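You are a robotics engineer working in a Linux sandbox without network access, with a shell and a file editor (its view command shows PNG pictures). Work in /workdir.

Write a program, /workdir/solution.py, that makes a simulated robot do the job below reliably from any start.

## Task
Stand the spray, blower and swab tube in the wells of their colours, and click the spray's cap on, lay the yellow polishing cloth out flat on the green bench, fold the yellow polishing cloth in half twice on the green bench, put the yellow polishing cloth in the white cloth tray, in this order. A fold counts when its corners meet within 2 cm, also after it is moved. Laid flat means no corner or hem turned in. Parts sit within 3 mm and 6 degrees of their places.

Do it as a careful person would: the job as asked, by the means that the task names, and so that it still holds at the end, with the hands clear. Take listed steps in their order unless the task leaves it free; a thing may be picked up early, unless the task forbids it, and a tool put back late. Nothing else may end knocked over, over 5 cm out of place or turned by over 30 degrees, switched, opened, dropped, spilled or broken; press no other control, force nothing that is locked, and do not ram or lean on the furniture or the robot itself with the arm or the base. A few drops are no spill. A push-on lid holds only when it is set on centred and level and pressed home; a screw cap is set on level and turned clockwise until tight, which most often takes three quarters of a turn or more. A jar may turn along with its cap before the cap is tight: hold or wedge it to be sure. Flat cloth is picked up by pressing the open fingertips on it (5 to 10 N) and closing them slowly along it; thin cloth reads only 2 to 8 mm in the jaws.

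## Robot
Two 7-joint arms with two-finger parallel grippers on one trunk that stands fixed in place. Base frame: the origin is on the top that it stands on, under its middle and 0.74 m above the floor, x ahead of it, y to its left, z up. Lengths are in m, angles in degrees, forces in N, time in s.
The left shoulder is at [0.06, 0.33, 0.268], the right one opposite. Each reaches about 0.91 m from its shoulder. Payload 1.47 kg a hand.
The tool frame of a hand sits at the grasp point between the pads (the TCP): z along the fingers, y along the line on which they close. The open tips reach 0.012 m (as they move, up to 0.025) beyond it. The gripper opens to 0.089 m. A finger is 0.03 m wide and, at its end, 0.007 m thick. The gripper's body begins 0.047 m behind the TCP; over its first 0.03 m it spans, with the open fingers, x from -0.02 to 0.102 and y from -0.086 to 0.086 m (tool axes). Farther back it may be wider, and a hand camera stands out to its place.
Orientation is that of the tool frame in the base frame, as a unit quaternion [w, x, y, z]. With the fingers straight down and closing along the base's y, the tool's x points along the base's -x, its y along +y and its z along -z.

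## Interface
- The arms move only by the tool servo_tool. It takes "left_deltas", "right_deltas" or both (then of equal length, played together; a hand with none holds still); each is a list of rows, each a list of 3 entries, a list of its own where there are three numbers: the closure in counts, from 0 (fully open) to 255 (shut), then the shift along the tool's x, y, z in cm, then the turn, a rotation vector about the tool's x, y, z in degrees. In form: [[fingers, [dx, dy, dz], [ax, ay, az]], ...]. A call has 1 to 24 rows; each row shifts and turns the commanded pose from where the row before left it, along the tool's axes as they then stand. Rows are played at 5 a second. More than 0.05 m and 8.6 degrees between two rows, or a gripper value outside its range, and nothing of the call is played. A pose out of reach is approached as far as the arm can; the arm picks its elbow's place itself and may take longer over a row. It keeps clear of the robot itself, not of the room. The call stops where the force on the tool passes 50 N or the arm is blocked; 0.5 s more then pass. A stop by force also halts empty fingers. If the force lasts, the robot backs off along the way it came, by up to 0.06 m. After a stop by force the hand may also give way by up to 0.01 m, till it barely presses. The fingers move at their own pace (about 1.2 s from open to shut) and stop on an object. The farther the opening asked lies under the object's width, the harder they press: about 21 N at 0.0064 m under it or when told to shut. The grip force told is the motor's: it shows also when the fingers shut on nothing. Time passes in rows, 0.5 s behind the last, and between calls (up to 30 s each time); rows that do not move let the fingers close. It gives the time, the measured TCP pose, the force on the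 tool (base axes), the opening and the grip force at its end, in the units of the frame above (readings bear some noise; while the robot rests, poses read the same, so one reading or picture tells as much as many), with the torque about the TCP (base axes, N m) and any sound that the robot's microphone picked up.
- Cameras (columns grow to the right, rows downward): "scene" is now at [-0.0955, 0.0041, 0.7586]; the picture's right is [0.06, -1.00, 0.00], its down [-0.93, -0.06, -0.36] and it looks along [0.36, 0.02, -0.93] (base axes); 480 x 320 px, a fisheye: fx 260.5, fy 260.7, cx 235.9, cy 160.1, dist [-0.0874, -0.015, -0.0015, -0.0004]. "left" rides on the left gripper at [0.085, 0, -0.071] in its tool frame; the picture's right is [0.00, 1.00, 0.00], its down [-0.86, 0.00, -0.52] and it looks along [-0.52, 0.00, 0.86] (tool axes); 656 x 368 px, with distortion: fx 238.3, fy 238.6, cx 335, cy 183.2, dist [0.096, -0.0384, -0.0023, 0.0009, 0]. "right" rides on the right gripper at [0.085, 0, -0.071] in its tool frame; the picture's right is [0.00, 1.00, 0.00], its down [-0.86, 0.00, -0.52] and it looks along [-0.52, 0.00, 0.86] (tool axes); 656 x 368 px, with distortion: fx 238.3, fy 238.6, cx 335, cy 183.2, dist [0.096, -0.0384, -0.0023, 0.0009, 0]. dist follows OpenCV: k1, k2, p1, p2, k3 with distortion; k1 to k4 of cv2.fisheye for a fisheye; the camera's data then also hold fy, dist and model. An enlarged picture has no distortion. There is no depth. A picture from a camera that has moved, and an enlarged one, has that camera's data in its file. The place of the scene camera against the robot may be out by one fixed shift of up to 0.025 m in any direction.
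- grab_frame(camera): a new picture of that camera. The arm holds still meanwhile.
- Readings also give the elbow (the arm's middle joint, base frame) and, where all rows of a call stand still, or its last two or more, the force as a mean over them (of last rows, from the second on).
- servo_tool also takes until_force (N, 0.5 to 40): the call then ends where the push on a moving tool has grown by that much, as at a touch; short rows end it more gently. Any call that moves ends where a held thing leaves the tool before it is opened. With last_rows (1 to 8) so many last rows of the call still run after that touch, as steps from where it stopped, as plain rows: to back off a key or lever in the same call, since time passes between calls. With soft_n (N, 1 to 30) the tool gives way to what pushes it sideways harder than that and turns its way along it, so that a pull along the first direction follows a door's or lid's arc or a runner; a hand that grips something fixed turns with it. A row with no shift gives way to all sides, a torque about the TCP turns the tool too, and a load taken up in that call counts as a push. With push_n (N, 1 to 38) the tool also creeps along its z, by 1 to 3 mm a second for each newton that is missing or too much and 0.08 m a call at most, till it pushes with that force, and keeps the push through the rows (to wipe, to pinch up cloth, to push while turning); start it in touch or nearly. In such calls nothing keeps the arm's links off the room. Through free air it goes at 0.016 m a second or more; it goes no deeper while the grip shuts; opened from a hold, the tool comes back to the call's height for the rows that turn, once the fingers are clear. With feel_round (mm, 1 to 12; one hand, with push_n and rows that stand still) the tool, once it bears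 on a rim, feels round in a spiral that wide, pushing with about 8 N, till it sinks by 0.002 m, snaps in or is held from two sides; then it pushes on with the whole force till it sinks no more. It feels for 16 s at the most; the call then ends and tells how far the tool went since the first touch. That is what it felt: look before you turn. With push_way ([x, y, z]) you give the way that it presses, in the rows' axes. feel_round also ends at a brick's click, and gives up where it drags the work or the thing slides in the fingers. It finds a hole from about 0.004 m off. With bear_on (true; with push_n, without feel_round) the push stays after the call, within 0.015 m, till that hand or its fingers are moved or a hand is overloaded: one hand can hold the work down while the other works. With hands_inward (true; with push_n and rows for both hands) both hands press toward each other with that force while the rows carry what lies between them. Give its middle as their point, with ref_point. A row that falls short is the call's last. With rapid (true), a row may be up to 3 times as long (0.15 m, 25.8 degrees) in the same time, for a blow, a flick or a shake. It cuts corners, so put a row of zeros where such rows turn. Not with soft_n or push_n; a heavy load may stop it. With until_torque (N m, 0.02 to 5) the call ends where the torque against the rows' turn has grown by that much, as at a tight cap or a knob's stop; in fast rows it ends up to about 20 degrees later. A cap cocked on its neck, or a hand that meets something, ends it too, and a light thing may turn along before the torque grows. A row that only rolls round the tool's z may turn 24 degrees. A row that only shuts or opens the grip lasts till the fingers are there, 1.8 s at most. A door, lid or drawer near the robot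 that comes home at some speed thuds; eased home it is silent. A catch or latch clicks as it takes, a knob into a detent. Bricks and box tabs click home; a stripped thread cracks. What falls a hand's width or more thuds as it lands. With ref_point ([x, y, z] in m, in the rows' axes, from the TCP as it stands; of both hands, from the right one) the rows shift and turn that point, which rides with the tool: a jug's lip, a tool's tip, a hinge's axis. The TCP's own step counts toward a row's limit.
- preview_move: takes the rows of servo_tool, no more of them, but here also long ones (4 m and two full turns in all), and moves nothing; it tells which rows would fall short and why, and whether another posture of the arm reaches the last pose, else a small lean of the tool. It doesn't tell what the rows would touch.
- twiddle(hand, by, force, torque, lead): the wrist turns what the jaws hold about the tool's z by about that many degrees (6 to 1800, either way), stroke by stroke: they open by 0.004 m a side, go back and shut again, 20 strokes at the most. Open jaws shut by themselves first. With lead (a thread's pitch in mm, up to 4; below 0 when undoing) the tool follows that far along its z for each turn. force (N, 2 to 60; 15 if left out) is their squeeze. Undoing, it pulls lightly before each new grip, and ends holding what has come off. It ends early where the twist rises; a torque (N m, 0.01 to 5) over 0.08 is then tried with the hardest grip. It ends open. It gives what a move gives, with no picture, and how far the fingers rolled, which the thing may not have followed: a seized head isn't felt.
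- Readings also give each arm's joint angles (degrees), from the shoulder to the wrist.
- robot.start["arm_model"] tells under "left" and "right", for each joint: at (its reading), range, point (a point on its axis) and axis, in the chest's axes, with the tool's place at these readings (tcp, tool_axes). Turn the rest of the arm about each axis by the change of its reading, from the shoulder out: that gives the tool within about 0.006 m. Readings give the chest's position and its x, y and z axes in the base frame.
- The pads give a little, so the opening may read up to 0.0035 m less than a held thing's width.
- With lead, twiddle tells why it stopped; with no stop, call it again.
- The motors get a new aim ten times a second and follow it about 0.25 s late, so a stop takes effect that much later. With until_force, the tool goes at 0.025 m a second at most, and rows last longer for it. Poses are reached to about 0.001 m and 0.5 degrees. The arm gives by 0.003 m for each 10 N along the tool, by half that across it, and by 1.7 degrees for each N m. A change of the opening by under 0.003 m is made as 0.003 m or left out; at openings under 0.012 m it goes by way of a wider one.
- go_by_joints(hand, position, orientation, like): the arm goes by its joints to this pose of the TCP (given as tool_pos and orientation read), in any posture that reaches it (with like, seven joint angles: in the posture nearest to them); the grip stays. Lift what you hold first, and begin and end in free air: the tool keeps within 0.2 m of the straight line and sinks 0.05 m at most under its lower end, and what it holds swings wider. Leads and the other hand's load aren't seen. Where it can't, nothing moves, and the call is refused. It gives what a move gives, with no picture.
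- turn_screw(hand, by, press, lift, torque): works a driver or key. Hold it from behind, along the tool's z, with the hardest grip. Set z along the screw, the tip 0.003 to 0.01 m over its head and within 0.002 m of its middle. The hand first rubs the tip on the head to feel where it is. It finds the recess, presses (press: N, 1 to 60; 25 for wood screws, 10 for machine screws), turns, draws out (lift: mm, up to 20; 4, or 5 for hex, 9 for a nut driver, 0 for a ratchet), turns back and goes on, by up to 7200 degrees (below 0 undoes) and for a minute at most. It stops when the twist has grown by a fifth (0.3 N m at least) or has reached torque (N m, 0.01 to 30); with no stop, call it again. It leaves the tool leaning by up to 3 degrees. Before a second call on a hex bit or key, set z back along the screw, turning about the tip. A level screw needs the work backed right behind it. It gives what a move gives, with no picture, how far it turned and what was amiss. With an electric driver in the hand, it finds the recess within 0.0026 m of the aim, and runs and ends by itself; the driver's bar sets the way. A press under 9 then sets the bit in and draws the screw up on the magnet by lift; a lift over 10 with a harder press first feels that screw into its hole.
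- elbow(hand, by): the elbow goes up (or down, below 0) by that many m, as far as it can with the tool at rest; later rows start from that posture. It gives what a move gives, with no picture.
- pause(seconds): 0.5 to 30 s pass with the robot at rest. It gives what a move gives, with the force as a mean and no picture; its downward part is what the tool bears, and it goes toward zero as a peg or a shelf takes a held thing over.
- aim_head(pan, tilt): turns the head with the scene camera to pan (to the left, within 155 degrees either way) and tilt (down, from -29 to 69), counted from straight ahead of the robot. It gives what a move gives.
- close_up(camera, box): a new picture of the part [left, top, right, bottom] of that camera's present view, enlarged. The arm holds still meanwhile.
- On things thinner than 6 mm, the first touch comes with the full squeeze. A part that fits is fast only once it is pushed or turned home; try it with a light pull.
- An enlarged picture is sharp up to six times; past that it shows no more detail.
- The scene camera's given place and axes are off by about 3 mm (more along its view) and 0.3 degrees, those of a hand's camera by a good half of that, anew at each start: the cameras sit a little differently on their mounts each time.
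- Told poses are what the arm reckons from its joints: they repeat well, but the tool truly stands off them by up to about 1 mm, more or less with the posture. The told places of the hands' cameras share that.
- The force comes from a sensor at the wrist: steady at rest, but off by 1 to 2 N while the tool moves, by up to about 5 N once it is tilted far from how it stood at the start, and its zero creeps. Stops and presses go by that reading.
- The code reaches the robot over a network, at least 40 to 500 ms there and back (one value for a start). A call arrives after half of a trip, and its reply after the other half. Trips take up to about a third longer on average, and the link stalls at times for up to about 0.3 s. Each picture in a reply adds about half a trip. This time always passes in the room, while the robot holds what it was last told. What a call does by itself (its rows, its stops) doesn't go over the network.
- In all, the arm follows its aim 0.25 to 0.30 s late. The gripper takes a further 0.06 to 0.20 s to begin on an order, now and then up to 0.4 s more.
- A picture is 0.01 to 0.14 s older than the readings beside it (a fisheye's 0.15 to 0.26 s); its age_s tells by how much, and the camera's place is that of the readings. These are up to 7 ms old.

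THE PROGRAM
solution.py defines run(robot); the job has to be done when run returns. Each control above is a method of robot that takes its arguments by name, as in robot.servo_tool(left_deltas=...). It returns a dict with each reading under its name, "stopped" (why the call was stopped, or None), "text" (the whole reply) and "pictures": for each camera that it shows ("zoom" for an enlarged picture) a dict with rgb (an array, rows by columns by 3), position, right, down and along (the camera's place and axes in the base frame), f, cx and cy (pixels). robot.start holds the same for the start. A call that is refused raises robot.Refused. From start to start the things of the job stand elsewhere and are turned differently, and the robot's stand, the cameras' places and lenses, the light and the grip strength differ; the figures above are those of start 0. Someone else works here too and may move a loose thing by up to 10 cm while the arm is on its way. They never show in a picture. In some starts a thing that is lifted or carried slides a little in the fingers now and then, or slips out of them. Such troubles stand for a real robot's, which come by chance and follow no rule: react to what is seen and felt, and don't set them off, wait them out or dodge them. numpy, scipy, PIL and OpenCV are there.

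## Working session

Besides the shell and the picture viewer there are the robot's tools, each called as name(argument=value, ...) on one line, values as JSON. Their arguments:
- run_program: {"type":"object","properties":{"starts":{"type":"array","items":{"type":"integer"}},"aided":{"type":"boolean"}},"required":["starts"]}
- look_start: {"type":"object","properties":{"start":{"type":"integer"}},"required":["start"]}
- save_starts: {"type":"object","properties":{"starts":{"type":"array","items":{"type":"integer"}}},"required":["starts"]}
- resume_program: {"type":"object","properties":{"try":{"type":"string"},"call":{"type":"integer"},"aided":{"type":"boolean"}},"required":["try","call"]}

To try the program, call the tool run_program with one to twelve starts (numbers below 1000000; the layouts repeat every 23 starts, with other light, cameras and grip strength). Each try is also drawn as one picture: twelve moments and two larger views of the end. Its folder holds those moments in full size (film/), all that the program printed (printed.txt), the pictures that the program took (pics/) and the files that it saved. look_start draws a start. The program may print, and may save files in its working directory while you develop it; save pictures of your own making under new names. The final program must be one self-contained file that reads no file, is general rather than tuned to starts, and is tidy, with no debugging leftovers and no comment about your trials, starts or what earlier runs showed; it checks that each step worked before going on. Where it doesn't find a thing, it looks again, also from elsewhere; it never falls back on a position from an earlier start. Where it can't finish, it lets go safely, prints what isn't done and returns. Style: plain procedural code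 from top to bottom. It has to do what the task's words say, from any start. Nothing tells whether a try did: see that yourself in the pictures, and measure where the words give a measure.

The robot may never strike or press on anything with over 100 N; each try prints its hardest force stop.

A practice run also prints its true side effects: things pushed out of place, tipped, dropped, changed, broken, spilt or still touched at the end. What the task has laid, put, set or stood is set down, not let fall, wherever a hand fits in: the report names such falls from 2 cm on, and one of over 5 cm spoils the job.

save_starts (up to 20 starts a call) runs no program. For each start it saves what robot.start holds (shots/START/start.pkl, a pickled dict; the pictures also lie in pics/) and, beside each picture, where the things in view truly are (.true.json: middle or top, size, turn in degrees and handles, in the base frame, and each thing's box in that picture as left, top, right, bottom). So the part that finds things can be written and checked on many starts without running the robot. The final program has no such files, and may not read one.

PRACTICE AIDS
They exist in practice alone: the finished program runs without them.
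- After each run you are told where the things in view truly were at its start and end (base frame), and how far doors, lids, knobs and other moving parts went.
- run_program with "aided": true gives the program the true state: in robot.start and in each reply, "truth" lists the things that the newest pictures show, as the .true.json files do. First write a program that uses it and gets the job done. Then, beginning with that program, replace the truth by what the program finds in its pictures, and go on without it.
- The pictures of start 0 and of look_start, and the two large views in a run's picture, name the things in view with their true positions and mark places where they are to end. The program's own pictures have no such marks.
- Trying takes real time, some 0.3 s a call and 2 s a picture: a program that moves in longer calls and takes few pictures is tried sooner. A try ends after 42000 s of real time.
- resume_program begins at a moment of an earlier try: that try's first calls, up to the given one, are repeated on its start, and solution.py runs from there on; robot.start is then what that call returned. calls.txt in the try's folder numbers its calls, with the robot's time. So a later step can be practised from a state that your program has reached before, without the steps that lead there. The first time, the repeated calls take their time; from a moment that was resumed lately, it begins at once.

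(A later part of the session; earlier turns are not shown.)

```bash
cd /workdir && cat src/d_items.py
```

```text
# ---------------------------------------------------------------- standing things in the rack

PAD = 0.01             # from the TCP to the middle of the pads
CAP_SEAT = 0.086       # the height of the cap's foot on the spray
HOVER = 0.035          # how high a carried thing passes over its goal


def clearance(hand, poses, width, posts, load=()):
    """The least gap on the way through poses, below 0 where it is out of easy reach.

    load is a list of spheres (x, y, z, radius) in the tool frame."""
    least, before = 1.0, None
    way = [between(a, b, share) for a, b in zip(poses, poses[1:])
           for share in np.arange(0, 1, 1 / (1 + int(max(norm(b[0] - a[0]) / 0.025, turn_between(a, b) / 12))))]
    for pose in poses[-1:] + way[::-1]:
        easy = posture(hand, pose)
        if easy is None or least <= 0 or (before is not None and np.abs(easy[0] - before).max() > 45):
            return -1.0
        spheres, forearm = hand_spheres(pose, width), link_spheres(easy[2], easy[1])
        carried = [(*(pose[0] + pose[1] @ sphere[:3]), sphere[3]) for sphere in load]
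        least = min(least, gap_to_posts(np.vstack([spheres, *carried, forearm[0]]), posts),
                    gap_to_posts(forearm[:3], posts[posts[:, 3] < TRAVEL_Z]) - 0.02,
                    gap_to_posts(spheres, other_arm(hand)),
                    (spheres[:, 2] - spheres[:, 3] + 0.015 * (spheres[:, 3] < 0.01)).min())
        before = easy[0]
    return least


def grip_of(name, place):
    return THINGS[name]["grip" if place[1][2] > 0.5 else "waist"]


def yaws_for(place):
    """The hand's yaws that suit a standing or a lying thing."""
    return range(-180, 180, 15) if abs(place[1][2]) > 0.5 else [yaw_of(place[1]), yaw_of(-place[1])]


def grip_pose(name, place, yaw, tilt):
    axes = downward(yaw, tilt)
    pads = place[0] + grip_of(name, place)[0] * place[1]
    if name == "blower" and place[1][2] > 0.5:
        return pads - FINGER_REACH * axes[:, 2], axes  # the tips alone bear on its tapering nozzle
    lowest = 0.0165 * np.cos(np.radians(tilt)) + 0.015 * abs(np.sin(np.radians(tilt)))
    pads[2] = max(pads[2], floor_at(pads) + lowest + 0.002)
    return pads - PAD * axes[:, 2], axes


def in_tool(pose, place):
    return (place[0] - pose[0]) @ pose[1], place[1] @ pose[1]


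def set_pose(held, place, yaw):
    """The hand's pose that puts a held thing (its place in the tool frame) in a place."""
    tilt = np.arctan2(held[1][0], -held[1][2]) - np.arctan2(place[1] @ heading(yaw), place[1][2])
    axes = downward(yaw, np.degrees(tilt))
    return place[0] - axes @ held[0], axes


def home_of(name):
    if name == "cap":
        return state["things"]["spray"][0] + CAP_SEAT * UP, UP
    return state["wells"][WELL_OF[name]], UP


def spare_spots(posts):
    """Free spots on the bench, well apart, the handiest first."""
    room = cv2.distanceTransform(np.uint8(state["bench"]), cv2.DIST_L2, 5) * 0.005
    spots, chosen = bench_grid(0.005)[::6, ::6][room[::6, ::6] > 0.04], []
    gaps = [min(gap_to_posts(vec([*spot, 0]), posts), 0.09) for spot in spots]
    order = np.argsort([abs(norm((spot - shoulder("right"))[:2]) - 0.48) + 0.2 * abs(spot[1] + 0.25) - 4 * gap
                        for spot, gap in zip(spots, gaps)])
    for k in order:
        if gaps[k] > 0.04 and spots[k][0] > 0.12 and all(norm(spots[k] - other) > 0.05 for other in chosen):
            chosen.append(spots[k])
    return chosen


def carry_route(hand, name, grip, goal, held, width, posts):
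    """The lowest clear way from a grip to a pose just over the goal's rim, or None."""
    foot = goal[0] + goal[1] @ held[0]
    rim = WELL_FLOOR + THINGS["spray"]["height"] if foot[2] > CAP_SEAT else WELL_RIM
    over = shifted(goal, max(rim + HOVER - foot[2], HOVER) * UP)
    lifted = shifted(grip, 0.03 * UP)
    for lift, radius in itertools.product((0.0, 0.025, 0.05, 0.09, 0.12), (0.25, 0.3, 0.36)):
        z = goal[0][2] - foot[2] + WELL_RIM + HOVER + lift
        first, last = raised(lifted, z), raised(over, z)
        middle = raised(between(first, last, 0.5), last[0][2] - 0.03)
        route = [lifted, unfolded(hand, first, radius - 0.03), unfolded(hand, middle, radius),
                 unfolded(hand, last, min(radius, 0.27)), over]
        if clearance(hand, route[1:], width, posts, thing_spheres(name, held)) > 0.008 \
                and clearance(hand, route[:2], width, posts, thing_spheres(name, held)) > 0.003:
            return route
    return None


def plan_transfer(hand, name, goals, slack):
    """The easiest way to take a thing to one of some places, or None. The jaws open by slack more than it needs."""
    place, posts = state["things"][name], bench_posts(but=name)
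    width = grip_of(name, place)[1]
    choices = []

    def cost(pose, opening):
        gap = clearance(hand, approach(hand, pose), opening, posts)
        if gap < 0.003:
            return np.inf
        joints = posture(hand, pose)[0]
        return max(0.02 - gap, 0) / 0.008 + (joints[4] / 60) ** 2 + (joints[6] / 130) ** 2 + ramp(joints[3], 160, 177)

    for tilt in (0, -10, -20, -30, -40, -48, 12) if place[1][2] > 0.5 else (0, -20, -30, -36, 30, 45, 55, 62):
        puts, pairs = {}, []
        for yaw in yaws_for(place):
            grip = grip_pose(name, place, yaw, tilt)
            if any(gap_to_posts(hand_spheres(grip, width + more), posts) < 0 for more in (0.004, slack / 2)):
                continue  # something else would be caught between the jaws
            held, first = in_tool(grip, place), cost(grip, width + slack)
            kind = tuple(np.round(held[1], 2))
            if first < np.inf and kind not in puts:
                puts[kind] = [(cost(set_pose(held, goal, to), width + 0.014), goal, to)
                              for goal in goals for to in yaws_for(goal)]
            pairs += [(abs(tilt) / 25 + first + second + abs(wrap(yaw - to)) / 180, yaw, tilt, goal, to)
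                      for second, goal, to in puts.get(kind, []) if first + second < np.inf]
        choices += sorted(pairs, key=lambda pair: pair[0])[:12]
    for _, yaw, tilt, goal, to in sorted(choices, key=lambda choice: choice[0]):
        grip = grip_pose(name, place, yaw, tilt)
        held = in_tool(grip, place)
        if carry_route(hand, name, grip, set_pose(held, goal, to), held, width, posts):
            return dict(hand=hand, yaw=yaw, tilt=tilt, goal=goal, goal_yaw=to, opening=width + slack)
    return None


def handy_lies(name, spots, posts):
    """Ways to lay a thing on these spots, such that a slanted grip can then stand it up."""
    thing, places = THINGS[name], []
    for spot, hand, aside in itertools.product(spots, HANDS[::-1], (0, -25, 25)):
        yaw = yaw_of(spot - shoulder(hand)) + aside
        place = spot + heading(yaw) * thing["height"] / 2 + thing["radius"] * UP, -heading(yaw)
        if len(places) < 24 and clearance(hand, approach(hand, grip_pose(name, place, yaw, 55)), 0.075, posts) > 0.006:
            places.append(place)
    return places[::3]


def choose_transfer(name):
    """Plans the way home for a thing; failing that, to stand it on a spare spot or to lay it there more handily."""
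    standing, posts = state["things"][name][1][2] > 0.5, bench_posts(but=name)
    spots = [spot for spot in spare_spots(posts) if not standing or norm(spot - state["things"][name][0]) > 0.05]
    upright = [(spot, UP) for spot in spots[:8]]
    aims = ([home_of(name)], upright) if standing else (upright, handy_lies(name, spots, posts))
    for hand, slack, goals in itertools.product(HANDS[::-1], (0.026, 0.01), aims):
        plan = plan_transfer(hand, name, goals, slack)
        if plan:
            return dict(plan, home=standing and goals is not upright)
    return None


def plan_drag(name):
    """A hand and its poses to straddle a lying thing and drag it toward more room, or None."""
    place, posts = state["things"][name], bench_posts(but=name)
    spheres, (height, width) = np.array(thing_spheres(name, place)), grip_of(name, place)
    spot, bench = place[0] + height * place[1], bench_grid(0.005)[state["bench"]]
    low, high = np.percentile(bench[:, :2], (3, 97), axis=0)

    def room(shift):
        return gap_to_posts(spheres + [*shift, 0], posts)
    shifts = [length * heading(yaw) for length in (0.025, 0.05, 0.08) for yaw in range(0, 360, 15)]
    shifts = [shift for shift in shifts if np.all(low < (spot + shift)[:2]) and np.all((spot + shift)[:2] < high)
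              and all(room(share * shift) > min(room(0 * shift), 0.004) - 0.001 for share in (0.1, 0.3, 0.6, 1))]
    shifts.sort(key=lambda shift: 0.1 * norm(spot + shift - [0.4, -0.05, 0]) - min(room(shift), 0.05))
    for hand, shift, tilt, yaw in itertools.product(HANDS[::-1], shifts[:12], (0, -15, 15, -30, -45), yaws_for(place)):
        axes = downward(yaw, tilt)
        pose = spot + (0.4 * width + 0.015 * abs(axes[2, 0])) * UP - FINGER_REACH * axes[:, 2], axes
        if all(clearance(hand, approach(hand, shifted(pose, share * shift + 0.003 * UP)), 0.6 * width, posts) > 0
               for share in (0, 0.5, 1)):
            return hand, pose, shift
    return None


def drag_clear(name):
    """Drags a lying thing out of a spot where it cannot be gripped."""
    drag = plan_drag(name) if abs(state["things"][name][1][2]) < 0.5 else None
    if drag is None:
        raise Trouble(f"there is no room to grip the {name}")
    hand, pose, shift = drag
    way = approach(hand, pose)
    send_alone(hand, way[0])
    state["opening"][hand] = 0.6 * grip_of(name, state["things"][name])[1]
    move({hand: way[1]}, {hand: shifted(pose, 0.012 * UP)}, step=0.02)
    lower_to(hand, pose)
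    play({hand: [shifted(pose_of(hand), share * shift) for share in np.r_[0, np.linspace(0, 1, 16), 1, 1]]},
         push_n=4, push_way=(-UP @ pose[1]).tolist())
    glide({hand: shifted(pose_of(hand), 0.03 * UP)}, step=0.01)
    del state["things"][name]


def refine_place(hand, name, place):
    """A thing's place as an enlarged picture shows it, or None if it is not there."""
    picture = without_others(close_up(hand, thing_points(name, place)), name)
    score, found = fit_near(picture, name, place, 0.003)
    if score < 0.5:
        score, found = best_of([(score, found), find_thing(picture, name)])
    if score < 0.3:
        return None
    return as_seen(picture, as_known(name, found)) if name == "cap" else found


def has_moved(before, now):
    return norm(now[0] - before[0]) > 0.012 or now[1] @ before[1] < 0.98


def pick_up(name, plan):
    """Grips a thing, looking at it again on the way. Returns the grip's pose, or None if the thing is not as planned."""
    hand, place = plan["hand"], state["things"][name]
    width = grip_of(name, place)[1]
    way = approach(hand, grip_pose(name, place, plan["yaw"], plan["tilt"]))
    send_alone(hand, way[0])
    if hand not in state["mount"]:
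        look_from(hand, way[0])
    state["opening"][hand] = plan["opening"]
    for pose in way[:2]:
        move({hand: pose})
        spot_things(photograph(hand))
        if has_moved(place, state["things"][name]) or clearance(hand, way, plan["opening"], bench_posts(but=name)) < 0:
            return None
    now = refine_place(hand, name, state["things"][name])
    if now is None:
        del state["things"][name]
        return None
    state["things"][name] = now
    if has_moved(place, now):
        return None
    yaw = min(yaws_for(now), key=lambda yaw: abs(wrap(yaw - plan["yaw"])))
    way = approach(hand, grip_pose(name, now, yaw, plan["tilt"]))
    move({hand: way[2]}, step=0.02)
    if glide({hand: way[3]}, step=0.005, until_force=5):
        return None
    set_opening([hand], 0)
    return way[3] if abs(reading(hand, "width") - width) < 0.007 else None


def press_down(hand, force, over=None, **options):
    """Presses straight down, where the hand is or over a point."""
    position, axes = pose_of(hand)
    pose = at_height(position if over is None else over, position[2]), axes
    play({hand: [pose] * 6}, push_n=force, push_way=(-UP @ axes).tolist(), **options)


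def press_till_click(hand, forces):
    """Presses harder and harder till a click is heard, and makes up for the arm's giving way to the side."""
    over = pose_of(hand)[0]
    for force in forces:
        if not state["heard"]:
            press_down(hand, force, over, bear_on=True)


def lower_to(hand, pose):
    """Lowers the held thing till it touches. Returns how far over the pose that was."""
    if not glide({hand: shifted(pose, 0.006 * UP)}, step=0.005, until_force=4):
        glide({hand: shifted(pose, -0.004 * UP)}, step=0.0015, until_force=4)
    return pose_of(hand)[0][2] - pose[0][2]


def carry(hand, route):
    """Takes the held thing through a route. Returns whether that went well."""
    first, *rest = ({hand: pose} for pose in route)
    return not (glide(first, step=0.015) or rest and glide(*rest, step=0.025))


def line_up(hand, goal, parts):
    """Looks at the well or the spray that lies under the held thing, and moves over it. Returns by how far it was off."""
    picture = close_up(hand, np.vstack([points for _, points in parts]))
    score, off = fit(picture, lambda v: [(colour, points + [*v, 0]) for colour, points in parts], [0, 0], [0.002] * 2)
    off = at_height(off, 0) * (score > 0.2 and norm(off) < 0.004)
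    move({hand: raised(shifted(goal, off), pose_of(hand)[0][2])})
    return off


def insert(hand, name, goal, feel):
    """Lowers the held thing into its well, feeling for the way in if told to. Returns whether it went in."""
    goal = shifted(goal, line_up(hand, goal, well_parts(WELL_OF[name], home_of(name)[0])))
    short = lower_to(hand, goal)
    if short > 0.024 and feel:
        press_down(hand, 8, feel_round=6)
    elif 0.006 < short < 0.024:
        lower_to(hand, goal)
    return pose_of(hand)[0][2] - goal[0][2] < 0.02


def set_cap_on(hand, goal, feel):
    """Sets the held cap on the spray, and presses as hard as the grip allows. Returns whether it went on."""
    foot = state["things"]["spray"][0]
    off = line_up(hand, goal, thing_parts("spray", foot))
    goal, state["things"]["spray"] = shifted(goal, off), (foot + off, UP)
    state["heard"] = ""
    if lower_to(hand, goal) > 0.019 and feel:
        press_down(hand, 8, feel_round=4)
    if pose_of(hand)[0][2] - goal[0][2] < 0.019:
        press_till_click(hand, (10, 16, 22))
    return pose_of(hand)[0][2] - goal[0][2] < 0.009 or bool(state["heard"])


def click_cap(hand):
    """Presses on the cap with shut fingertips, unless it has clicked already."""
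    axes = pose_of(hand)[1]
    tip = vec(-0.014 * np.clip(10 * axes[2, 0], -1, 1), 0, FINGER_REACH)
    for _ in range(3):
        if not state["heard"]:
            touch = home_of("cap")[0] + THINGS["cap"]["height"] * UP - axes @ tip, axes
            set_opening([hand], 0)
            move({hand: shifted(touch, 0.02 * UP)}, step=0.02)
            lower_to(hand, touch)
            press_till_click(hand, (10, 16, 22, 28, 33, 38, 38, 38))
            glide({hand: approach(hand, touch)[1]}, step=0.02)
    if not state["heard"]:
        state["doubts"].append("the cap was pressed on, but no click was heard")


def transfer(name, plan, feel):
    """Takes a thing to the place of a plan, else back to where it was. Returns whether it got there."""
    hand, grip = plan["hand"], pick_up(name, plan)
    place, route = state["things"].get(name), None
    if grip:
        held, width = in_tool(grip, place), grip_of(name, place)[1]
        goal = set_pose(held, plan["goal"], plan["goal_yaw"])
        route = carry_route(hand, name, grip, goal, held, width, bench_posts(but=name))
    if route is None:
        set_opening([hand], max(reading(hand, "width") + 0.014, state["opening"][hand], 0.04))
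        return False
    there = carry(hand, route)
    if there and plan["home"]:
        there = set_cap_on(hand, goal, feel) if name == "cap" else insert(hand, name, goal, feel)
    elif there:
        lower_to(hand, goal)
    if reading(hand, "width") < 0.002:
        del state["things"][name]
        return False
    if not there:
        here = pose_of(hand)[0]
        done = min(range(len(route)), key=lambda k: norm(route[k][0] - here))
        if carry(hand, [shifted(pose, 0.01 * UP) for pose in route[done::-1]]):
            lower_to(hand, grip)
    set_opening([hand], width + 0.014)
    state["things"][name] = plan["goal"] if there else place
    return there


def is_home(hand, name):
    """Whether a thing's upper band is seen where it is when the thing stands in its place."""
    home = home_of(name)
    picture = close_up(hand, thing_points(name, home), 25)
    score, found = fit(picture, lambda v: thing_parts(name, home[0] + [*v, 0])[-1:], [0, 0], [0.002] * 2)
    return score > 0.28 and norm(found) < 0.008


def put_home(name):
    for attempt in range(14):
        if name not in state["things"]:
            command("pause", seconds=2)
            search_for(name)
        plan = choose_transfer(name)
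        if plan is None:
            drag_clear(name)
        elif transfer(name, plan, feel=attempt % 3 == 2):
            hand = plan["hand"]
            move(*({hand: pose} for pose in approach(hand, pose_of(hand))[2:0:-1]))
            if plan["home"] and is_home(hand, name):
                if name == "cap":
                    click_cap(hand)
                state["done"].append(name)
                return
            if plan["home"] or name not in spot_things(photograph(hand)):
                del state["things"][name]
    raise Trouble(f"the {name} could not be put in its place")
```

```bash
cd /workdir && cat src/e_cloth.py
```

```text
# ---------------------------------------------------------------- seeing the cloth

CLOTH = (0.29, 0.37)   # its short and its long side
THICKNESS = 0.001
CELL = 0.002           # the spacing of the points of its outline


def free_area():
    """The limits (near, far, right, left) of the bench's clear part, beside the tray and the rack."""
    top = cv2.morphologyEx(np.uint8(state["bench"]), cv2.MORPH_OPEN, np.ones((7, 7)))
    grid = bench_grid(0.005)
    beside = max(tray_parts(*state["tray"])[0][1][:, 1].max(), *(well[1] + 0.035 for well in state["wells"].values()))
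    return 0.13, grid[top.sum(1) > 20, 0, 0].max(), beside, grid[0, top.sum(0) > 20, 1].max()


def cloth_outline(picture, z=0.003):
    """Evenly spaced points around the cloth, counterclockwise, or None."""
    grid = bench_grid(CELL)
    _, far, _, left = free_area()
    yellow = sample(picture["colour"]["yellow"], project(picture, grid + z * UP)) > 0.45
    yellow &= (grid[..., 0] < far + 0.05) & (grid[..., 1] < left + 0.01) & (grid[..., 1] > state["tray"][1] - 0.2)
    borders, _ = cv2.findContours(cv2.morphologyEx(np.uint8(yellow), cv2.MORPH_OPEN, np.ones((3, 3))),
                                  cv2.RETR_EXTERNAL, cv2.CHAIN_APPROX_NONE)
    border = max(borders, key=cv2.contourArea, default=None)
    if border is None or cv2.contourArea(border) * CELL**2 < 0.006:
        return None
    points = ndimage.gaussian_filter1d(grid[border[:, 0, 1], border[:, 0, 0]], 1, axis=0, mode="wrap")
    points = points if area_of(points) > 0 else points[::-1]
    way = np.cumsum(norm(points - np.roll(points, 1, 0)))
    return np.transpose([np.interp(np.arange(0, way[-1], CELL), way, values, period=way[-1]) for values in points.T])


def area_of(points):
    return np.cross(points, np.roll(points, -1, 0))[:, 2].sum() / 2


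def share_open(points):
    return area_of(points) / np.prod(CLOTH)


def look_at_cloth(*first):
    """The cloth's outline as seen from above; first are lookouts to try before the usual ones."""
    for hand, pose in first + (("left", (vec(0.48, 0.16, 0.42), downward(0, 5))),
                               ("right", (vec(0.40, -0.12, 0.40), downward(60, 15))),
                               ("left", (vec(0.42, 0.10, 0.30), downward(-30, -15)))):
        points = cloth_outline(look_from(hand, pose))
        if points is not None:
            sharper = cloth_outline(close_up(hand, points, 20))
            return points if sharper is None else sharper
    raise Trouble("the cloth was not found")


def corner_near(picture, guess, u, v, z=0.003):
    """The corner within 4 cm of a guess whose hems run off along u and v, or None."""
    steps = np.arange(-0.04, 0.1, 0.001)
    grid = at_height(guess, z) + steps[:, None, None] * u + steps[:, None] * v
    yellow, bench = (sample(picture["colour"][name], project(picture, grid)) for name in ("yellow", "bench"))
    bench = np.maximum(bench, grid[..., 0] > free_area()[1])
    borders = [np.maximum(np.gradient(yellow, axis=axis), 0) * ndimage.maximum_filter(bench, 11) for axis in (0, 1)]
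    runs = [np.cumsum(ndimage.gaussian_filter1d(border, 2, axis), 1 - axis) for axis, border in enumerate(borders)]
    hems = np.array([runs[0][:80, 50:130] - runs[0][:80, 5:85], runs[1][50:130, :80] - runs[1][5:85, :80]])
    best = np.unravel_index(np.argmax(np.sqrt(np.maximum(hems, 0)).sum(0)), (80, 80))
    return at_height(grid[best], 0) if hems[:, best[0], best[1]].min() > 1.2 else None


def line_through(points):
    """The middle and the direction of a run of points, and how far they stray from that line."""
    middle = points.mean(0)
    way = np.linalg.svd(points - middle, full_matrices=False)[2][0]
    return middle, way * np.sign(way @ (points[-1] - points[0])), np.std((points - middle) @ cross(UP, way))


def find_tips(points):
    """The jutting spots of an outline, each with the ways of its two edges and how much it is like a true corner."""
    ahead, behind = np.roll(points, -8, 0) - points, points - np.roll(points, 8, 0)
    bend = np.degrees(np.arctan2(np.cross(behind, ahead)[:, 2], (behind * ahead).sum(1)))
    tips = []
    for index in np.flatnonzero((bend > 35) & (bend == ndimage.maximum_filter1d(bend, 19, mode="wrap"))):
        (_, onward, stray_a), (_, back, stray_b) = (
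            line_through(points.take(index + way * np.arange(3, 19), 0, mode="wrap")) for way in (1, -1))
        angle = angle_about(UP, onward, back) % 360
        worth = (ramp(-abs(angle - 88), -50, -12) * (0.4 + 0.6 * ramp(bend[index], 45, 75))
                 * (0.5 + 0.5 * ramp(-max(stray_a, stray_b), -0.002, -0.0006)))
        tips.append(dict(index=index, point=points[index], onward=onward, back=back, angle=angle, worth=worth))
    return tips


def fit_rectangle(points):
    """The corners of the four-sided figure whose sides follow the outline best, counterclockwise."""
    corners = np.c_[cv2.boxPoints(cv2.minAreaRect(np.float32(points[:, :2]))), np.zeros(4)]
    corners = corners if area_of(corners) > 0 else corners[::-1]
    sides = []
    for a, b in zip(corners, np.roll(corners, -1, 0)):
        along, inward = (points - a) @ (b - a) / norm(b - a) ** 2, (points - a) @ cross(UP, unit(b - a))
        run = points[(np.abs(along - 0.5) < 0.42) & (inward < 0.045)]
        if len(run) < 10:
            return corners
        sides.append(line_through(run[np.argsort(run @ (b - a))]))
    return np.array([a + u * cross(b - a, v)[2] / cross(u, v)[2]
                     for (a, u, _), (b, v, _) in zip(sides[-1:] + sides, sides)])


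def shape_of(points):
    """The corners of the outline's rectangle, its sides' lengths, and how far the outline strays from it."""
    corners = fit_rectangle(points)
    polygon = np.float32(corners[:, :2])
    stray = max(abs(cv2.pointPolygonTest(polygon, point[:2].tolist(), True)) for point in points)
    missing = max(norm(points - corner).min() for corner in corners)
    return corners, norm(np.roll(corners, -1, 0) - corners), max(stray, missing)


def unevenness(points, sides=CLOTH):
    """How far an outline is from a rectangle with these sides."""
    _, found, stray = shape_of(points)
    return max(stray, np.abs(np.sort(found) - np.repeat(sides, 2)).max())


def hems_of(corners):
    """The sides of a rectangle, each as a pair of tips."""
    tips = [dict(point=corners[k], onward=unit(corners[k - 3] - corners[k]), back=unit(corners[k - 1] - corners[k]))
            for k in range(4)]
    return list(zip(tips, tips[1:] + tips))


# ---------------------------------------------------------------- holding the cloth

PINCH = 0.036          # the opening with which flat cloth is pinched
OFF_HEM = 0.044        # how far inside a hem the inner finger stands then, so that the outer one bears on the hem
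OFF_TIP = 0.037        # how far from a corner a hem is pinched to spread the cloth
OFF_CORNER = 0.025     # and to fold it
LOWER_LAG = 0.21       # how far the lower hem trails the hands when half of the cloth has been laid


def tips_of(hand):
    return pose_of(hand)[0] + FINGER_REACH * pose_of(hand)[1][:, 2]


def tips_at(point, axes):
    """The pose in which the shut fingertips are over a point, their lowest edge at its height."""
    return point - FINGER_REACH * axes[:, 2] + (0.015 * abs(axes[2, 0]) + 0.007 * abs(axes[2, 1])) * UP, axes


def pinned(tip, axes, width, toward):
    """The pose in which one fingertip is at a point, and the other lies width away on the side of toward."""
    return tip - finger_reach(width) * axes[:, 2] + width / 2 * np.sign(axes[:, 1] @ toward) * axes[:, 1], axes


def leaning(hand, tips, yaw):
    """The pose with the fingertips at a point, the fingers as nearly straight down as the arm's reach allows."""
    out = at_height(tips - shoulder(hand), 0)
    reach = np.clip(norm(out), 0.235 + 0.42 * tips[2], 0.07 + np.sqrt(0.615**2 - tips[2] ** 2))
    lean = np.degrees(np.arcsin(np.clip((reach - norm(out)) / 0.247, -0.9, 0.9)))
    return tips_at(tips, turn(cross(UP, unit(out)), lean) @ downward(yaw))


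def arm_spheres(hand, pose):
    _, elbow, wrist = posture(hand, pose)
    return np.vstack([hand_spheres(pose, PINCH), link_spheres(shoulder(hand), elbow), link_spheres(elbow, wrist)])


def is_clear(waypoints):
    """Whether the hands can go through waypoints in easy postures, clear of each other and of the bench's things."""
    posts = bench_posts()
    if any(clearance(hand, [point[hand] for point in waypoints], PINCH, posts) < 0.004 for hand in waypoints[0]):
        return False
    for point in waypoints if len(waypoints[0]) == 2 else []:
        a, b = (arm_spheres(hand, point[hand]) for hand in HANDS)
        if (norm(a[:, None, :3] - b[:, :3]) - a[:, None, 3] - b[:, 3]).min() < 0.012:
            return False
    return True


def poses_at(grips, middle, yaw, half):
    """The poses of hands that hold the cloth on a line; grips tells each hand's end of it and its own turn from it."""
    return {hand: leaning(hand, middle + end * half * heading(yaw), yaw + own) for hand, (end, own) in grips.items()}


def through(grips, stations):
    """Waypoints through stations (middle, yaw, half), close enough together to follow their curve."""
    waypoints = []
    for a, b in zip(stations, stations[1:]):
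        swept = wrap(b[1] - a[1])
        count = 1 + int(max(norm(b[0] - a[0]) / 0.07, abs(swept) / 15))
        waypoints += [poses_at(grips, a[0] + share * (b[0] - a[0]), a[1] + share * swept, a[2] + share * (b[2] - a[2]))
                      for share in np.arange(count) / count]
    return waypoints + [poses_at(grips, *stations[-1])]


def landing(hem, way):
    """The points through which the fingertips bring a held hem down on a point, facing the yaw way."""
    profile = ((0.03, 0.04), (-0.005, 0.022), (-0.004, 0.013), (0, 0.005))
    return [hem - (OFF_HEM + behind) * heading(way) + z * UP for behind, z in profile]


def laying(grips, half, way, length, hem):
    """The waypoints that draw hanging cloth along the yaw way till its held hem lies at a point, or None.

    Its lower edge is first swept flat over the bench, lest it roll under."""
    near, _, right, _ = free_area()
    hang = length - OFF_HEM
    for run_up in (0.1, 0.07, 0.04, 0.01, -0.02):
        profile = ((run_up + 0.04, hang + 0.022), (run_up + 0.02, hang + 0.005), (0.2 * run_up - 0.03, hang - 0.04))
        points = [hem - (length + behind) * heading(way) + z * UP for behind, z in profile] + landing(hem, way)
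        waypoints = through(grips, [(point, way + 90, half) for point in points])
        if points[0][0] > near + 0.02 and points[0][1] > right + half and is_clear(waypoints):
            return waypoints
    return None


def lower_hem():
    """The middle of the place for the lower hem: along x, up to the far edge, where the left hand can get under it."""
    _, far, right, _ = free_area()
    return vec(far - 0.018 - CLOTH[1] / 2, max(right + 0.08, far - 0.555), 0)


def laying_half(grips, half, way, back):
    """The waypoints that sweep the lower half of the hanging cloth onto the bench, underside up, and then turn back
    over it through the points back; or None."""
    hang = CLOTH[0] - OFF_HEM
    profile = ((-0.08, hang + 0.02), (0.075, hang - 0.03), (LOWER_LAG, 0.09))
    points = [lower_hem() - ahead * heading(way) + z * UP for ahead, z in profile] + back
    waypoints = through(grips, [(point, way + 90, half) for point in points])
    return waypoints if is_clear(waypoints) else None


def lifting(grips, middle, yaw, half, hung, way):
    """The waypoints that lift a held edge to the point hung, turned to face along the yaw way."""
    return through(grips, [(at_height(middle, 0.3 * hung[2]), yaw, half),
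                           (at_height(middle, min(hung[2], 0.24)), yaw, half), (hung, way + 90, half)])


def plan_hold(spots, way, hung, lay, halves=()):
    """How hands can pinch their spots, hang the cloth at the point hung and lay it down facing the yaw way, or None.

    A spot is (point, way of the held edge, end of that edge); lay(grips, half, way) plans the laying."""
    (first, edge, _), (last, _, _) = (pick(spots.values(), key=lambda spot: spot[2]) for pick in (min, max))
    middle, yaw, half = (first + last) / 2, yaw_of(last - first if len(spots) == 2 else edge), norm(last - first) / 2
    for turns in itertools.product((0, 180), repeat=len(spots)):
        grips = {hand: (spots[hand][2], own) for hand, own in zip(spots, turns)}
        poses = {hand: pinned(point + 0.003 * UP, downward(yaw_of(edge) + grips[hand][1]), PINCH, cross(edge, UP))
                 for hand, (point, edge, _) in spots.items()}
        lift = lifting(grips, middle, yaw, half, hung, way)
        if is_clear([poses] + lift) and all(lay(grips, max(half, wide), way) for wide in halves or [half]):
            return dict(spots=spots, poses=poses, grips=grips, lift=lift, hung=hung, half=half, way=way, lay=lay)
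    return None


def first_plan(plans):
    plan = next(filter(None, plans), None)
    if plan is None:
        raise Trouble("there is no room to take the cloth")
    return plan


def has_cloth(hands):
    return all(reading(hand, "width") > THICKNESS for hand in hands)


def aloft(hand, pose):
    return leaning(hand, at_height(pose[0], TRAVEL_Z - 0.02), yaw_of(pose[1][:, 0]))


def hover_over(poses):
    """Brings the hands to travel height over these poses."""
    for count, hand in enumerate(sorted(poses)):
        (swing if count else send_alone)(hand, aloft(hand, poses[hand]))


def touch_down(hand, pose):
    """Brings the shut fingertips down to a pose."""
    hover_over({hand: pose})
    state["opening"][hand] = 0
    move({hand: shifted(pose, 0.03 * UP)})
    glide({hand: pose}, step=0.007)


def pinch(hand, point, out, yaw, width=PINCH):
    """Pins the cloth at a point with one finger, and sweeps the other up to it from the side of out.

    Returns whether it has taken cloth."""
    def pose(opening, z):
        return pinned(at_height(point, z), downward(yaw), opening, out)
    state["opening"][hand] = width
    move({hand: pose(width, 0.04)}, step=0.03)
    set_opening([hand], width)
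    glide({hand: pose(width, 0.012)}, {hand: pose(width, 0.003)}, step=0.007)
    play({hand: [pose_of(hand)] * 4}, push_n=7, bear_on=True)
    z, openings = pose_of(hand)[0][2] - pose(width, 0)[0][2], np.r_[np.linspace(width, 0.012, 9), [0] * 4]
    play({hand: [pose(opening, z) for opening in openings]}, openings, push_n=7)
    if reading(hand, "width") > 1.8 * THICKNESS:
        return True
    let_go([hand], out)
    return False


def draw(waypoints, step=0.025):
    """Carries the cloth through waypoints, and makes sure that the hands still have it."""
    raise_elbows(waypoints[0])
    move(*waypoints, step=step)
    if not has_cloth(waypoints[0]):
        raise Trouble("the cloth slipped from the fingers")


def inward(hand, hands):
    """The way from a hand to the middle of these hands."""
    return unit(at_height(np.mean([tips_of(other) for other in hands], 0) - tips_of(hand), 0))


def let_go(hands, way, opening=PINCH + 0.003):
    """Draws the leading fingers away; where the hands are level and low, pressed down so that they smooth the pinch out.

    Then lifts the hands a little, nearer together lest the cloth cling to them."""
    widths = np.r_[[0] * 3, np.linspace(0.012, opening, 9), [opening] * 2]
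    for hand in hands:
        tips, axes = tips_of(hand), pose_of(hand)[1]
        press = dict(push_n=5) if tips[2] < 0.01 and abs(axes[2, 1]) < 0.02 else {}
        play({hand: [shifted(pinned(tips, axes, width, way), (not press) * width * abs(axes[2, 1]) * UP)
                     for width in widths]}, widths, **press)
    glide({hand: shifted(pose_of(hand), 0.005 * UP) for hand in hands},
          {hand: shifted(pose_of(hand), 0.012 * inward(hand, hands) + 0.035 * UP) for hand in hands}, step=0.01)


def lift_off(hands):
    """Takes the empty hands up to travel height, and feels whether the cloth still ties them together."""
    for _ in range(3):
        set_opening(hands, 0.05)
        raise_elbows(hands)
        closer = {hand: 0.015 * inward(hand, hands) for hand in hands}
        glide({hand: aloft(hand, shifted(pose_of(hand), closer[hand])) for hand in hands})
        if len(hands) == 1 or not glide({hand: shifted(pose_of(hand), -3 * closer[hand]) for hand in hands},
                                        step=0.01, until_force=5):
            return
        glide({hand: shifted(pose_of(hand), 3 * closer[hand] - 0.12 * UP) for hand in hands}, step=0.02)
    raise Trouble("the cloth clings to the fingers")


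def set_down(hands):
    """Lowers whatever cloth the hands still hold to the bench, and lets go."""
    near, far, right, left = free_area()
    holding = [hand for hand in hands if has_cloth([hand]) and state["opening"][hand] == 0]
    if holding:
        middle = np.mean([tips_of(hand) for hand in holding], 0)
        shift = np.clip(middle, (near + 0.2, right + 0.1, 0.012), (far - 0.15, left - 0.2, 0.012)) - middle
        shift *= 1 if middle[2] > 0.05 else UP
        glide({hand: leaning(hand, tips_of(hand) + shift + 0.01 * inward(hand, holding), yaw_of(pose_of(hand)[1][:, 0]))
               for hand in holding}, step=0.03)
    let_go(hands, np.zeros(3))
    lift_off(hands)


def stretch(grips, middle, yaw, half):
    """Draws the hands apart till the cloth between them is taut. Returns half their distance."""
    apart = [poses_at(grips, middle, yaw, wider) for wider in np.linspace(half, 0.235, 8)]
    if not glide(*apart, step=0.01, until_force=2.5):
        raise Trouble("the cloth slipped from the fingers")
    return norm(tips_of("left") - tips_of("right")) / 2


# ---------------------------------------------------------------- spreading the cloth

def corner_pinch(tip, end, inset=OFF_TIP):
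    """Where to pinch a tip at the first (-1) or the last (1) end of a hem, and that hem's counterclockwise way."""
    hem = tip["onward"] if end < 0 else -tip["back"]
    return tip["point"] - end * inset * hem + OFF_HEM * cross(UP, hem), hem, end


def rank_pairs(points, released):
    """Pairs of tips in counterclockwise order, with first those most likely to be the two ends of one hem."""
    ranked = []
    for a, b in itertools.permutations(find_tips(points), 2):
        chord = b["point"] - a["point"]
        run = points.take(range(a["index"], b["index"] + len(points) * (b["index"] < a["index"])), 0, mode="wrap")
        if norm(chord) > 0.23 and len(run) < 0.56 * len(points):
            straight = ramp(-np.abs((run - a["point"]) @ cross(UP, unit(chord))).max(), -0.06, -0.015)
            side = max(ramp(-abs(norm(chord) - length + 0.008), -0.05, -0.015) for length in CLOTH)
            again = sum(any(norm(tip["point"] - spot) < 0.09 for spot in released) for tip in (a, b))
            ranked.append((a["worth"] + b["worth"] + side * (0.4 + 0.6 * straight) + 2 * min(norm(chord), 0.42)
                           - (0, 0.2, 0.9 if share_open(points) > 0.65 else np.inf)[again], a, b))
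    ranked.sort(key=lambda pair: -pair[0])
    return [(a, b) for worth, a, b in ranked if worth > max(1.3, ranked[0][0] - 0.7)]


def spreading(grips, half, way):
    """The waypoints that lay the whole cloth down along the yaw way, or None."""
    _, far, right, left = free_area()
    width = 2 * (half + OFF_TIP)
    length = np.interp(width, (0.1, 0.3, 0.35, 0.4, 0.46), (0.43, CLOTH[1], CLOTH[0], CLOTH[0], 0.24))
    middle = vec(far - 0.03 - (max(width, 0.32) if way % 180 else length) / 2, (right + left) / 2 - 0.01, 0)
    return laying(grips, half, way, length, middle + length / 2 * heading(way))


def spread_plans(points, released, afresh):
    """Ways to take the cloth, the best first: by two tips, else by one, which draws it out for the next round.

    With afresh, cloth that is still doubled is taken by one tip. It is always laid down with the outer fingers
    leading, so that its hem is not left turned in."""
    _, _, right, left = free_area()
    hung = vec(0.4, (right + left) / 2 - 0.04, 0.34)
    pairs = [] if afresh and share_open(points) < 0.65 else rank_pairs(points, released)
    for a, b in pairs + (hems_of(fit_rectangle(points)) if share_open(points) > 0.8 else []):
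        options = [({"right": corner_pinch(a, -1), "left": corner_pinch(b, 1)}, 0),
                   ({"left": corner_pinch(a, -1), "right": corner_pinch(b, 1)}, 180)]
        for spots, way in options[::1 if a["point"][1] < b["point"][1] else -1]:
            yield plan_hold(spots, way, hung, spreading, [side / 2 - OFF_TIP for side in CLOTH])
    tips = sorted(find_tips(points), key=lambda tip: -tip["worth"] - 4 * norm(tip["point"] - points.mean(0)))
    for (hand, way), tip, end in itertools.product((("left", 90), ("right", 0), ("right", -90)), tips, (-1, 1)):
        yield plan_hold({hand: corner_pinch(tip, end)}, way, hung + 0.1 * UP, spreading)


def long_hem_plans(points, inset, lay):
    """Ways to take the flat cloth by both ends of a long hem, and to hang it over the place for the lower hem."""
    hems = sorted(hems_of(fit_rectangle(points)), key=lambda hem: -norm(hem[0]["point"] - hem[1]["point"]))[:2]
    hems.sort(key=lambda hem: -hem[0]["onward"] @ [1, -1, 0])
    for (a, b), (first, last) in itertools.product(hems, (HANDS, HANDS[::-1])):
        spots = {first: corner_pinch(a, -1, inset), last: corner_pinch(b, 1, inset)}
        yield plan_hold(spots, -90, lower_hem() + [0, -0.05, CLOTH[0]], lay)


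def turning_over(grips, half, way):
    """The waypoints that lay the lower half underside up and leave its hem bare, to be taken next; or None."""
    return laying_half(grips, half, way, landing(lower_hem() - 0.1 * heading(way), way))


def hang_and_lay(plan):
    """Carries out a plan to take the cloth up and lay it down. Returns where the hands let it go."""
    grips, way, half = plan["grips"], plan["way"], plan["half"]
    hover_over(plan["poses"])
    for hand, (point, hem, _) in plan["spots"].items():
        out, yaw = cross(hem, UP), yaw_of(hem) + grips[hand][1]
        if not (pinch(hand, point, out, yaw) or pinch(hand, point + 0.008 * out, out, yaw, PINCH + 0.006)):
            raise Trouble("the fingers missed the cloth")
    draw(plan["lift"])
    half = half and stretch(grips, plan["hung"], way + 90, half)
    draw(first_plan(plan["lay"](grips, half + more, way) for more in (0, 0.002, 0.004)))
    released = [at_height(tips_of(hand), 0) for hand in grips]
    let_go(grips, heading(way))
    lift_off(grips)
    return released


def shortfall(corner):
    """How far the cloth falls short of a corner, seen from straight above: from aside, a curl would hide it."""
    for off, hand, tilt, aside in itertools.product((0.001, 0.04, 0.08, 0.2), HANDS, (10, 30), (0, 50, -50, 100, -100, 150, -150)):
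        axes = downward(yaw_of(corner - shoulder(hand)) + aside, tilt)
        above = corner + 0.34 * UP - axes @ state["mount"]["right"]["position"]
        pose = unfolded(hand, (above, axes))
        if norm(pose[0] - above) < off and clearance(hand, [pose], OPEN, bench_posts()) > 0.01:
            look_from(hand, pose)
            points = cloth_outline(close_up(hand, corner + np.c_[0.1 * CIRCLE, 0 * CIRCLE[:, 0]]))
            if points is not None:
                return norm(points - corner).min()
    raise Trouble("a corner of the cloth could not be seen")


def stroke_out(tip, short):
    """Pins the cloth inside a dog-ear with one finger, and strokes it open with the other; so it is if it lies on top."""
    out, depth = -unit(tip["onward"] + tip["back"]), min(2 * short + 0.018, 0.07)
    for hand, own in itertools.product(HANDS, (90, -90)):
        pose = tips_at(tip["point"] - depth * out + 0.004 * UP, downward(yaw_of(out) + own))
        if is_clear([{hand: shifted(pose, depth * out)}, {hand: pose}, {hand: aloft(hand, pose)}]):
            touch_down(hand, pose)
            let_go([hand], out, depth + 0.004)
            return


def smooth_corner(tip, limit):
    """Strokes a corner out if it is turned in. Returns whether it lies flat now."""
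    for _ in range(2):
        short = shortfall(tip["point"])
        if short < limit:
            return True
        stroke_out(tip, short)
    return shortfall(tip["point"]) < limit


def spread_cloth():
    """Lays the cloth out flat, and turns it over where something stays turned under. Returns its outline."""
    released, near_misses = [], 0
    for count in range(20):
        points, turn_over = look_at_cloth(), False
        if unevenness(points) < 0.03:
            leeway = 0.001 * min(near_misses, 4)
            smooth = all([smooth_corner(tip, 0.009 + leeway / 2) for tip, _ in hems_of(fit_rectangle(points))])
            points = look_at_cloth()
            if smooth and unevenness(points) < 0.012 + leeway:
                return points
            near_misses += 1
            turn_over = not smooth or near_misses % 4 == 0
        plan = first_plan(itertools.chain(long_hem_plans(points, OFF_TIP, turning_over) if turn_over else [],
                                          spread_plans(points, released, afresh=count % 7 == 6)))
        try:
            released = hang_and_lay(plan)
        except Trouble:
            released = [point for point, _, _ in plan["spots"].values()]
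            set_down(plan["grips"])
    raise Trouble("the cloth could not be laid out flat")
```

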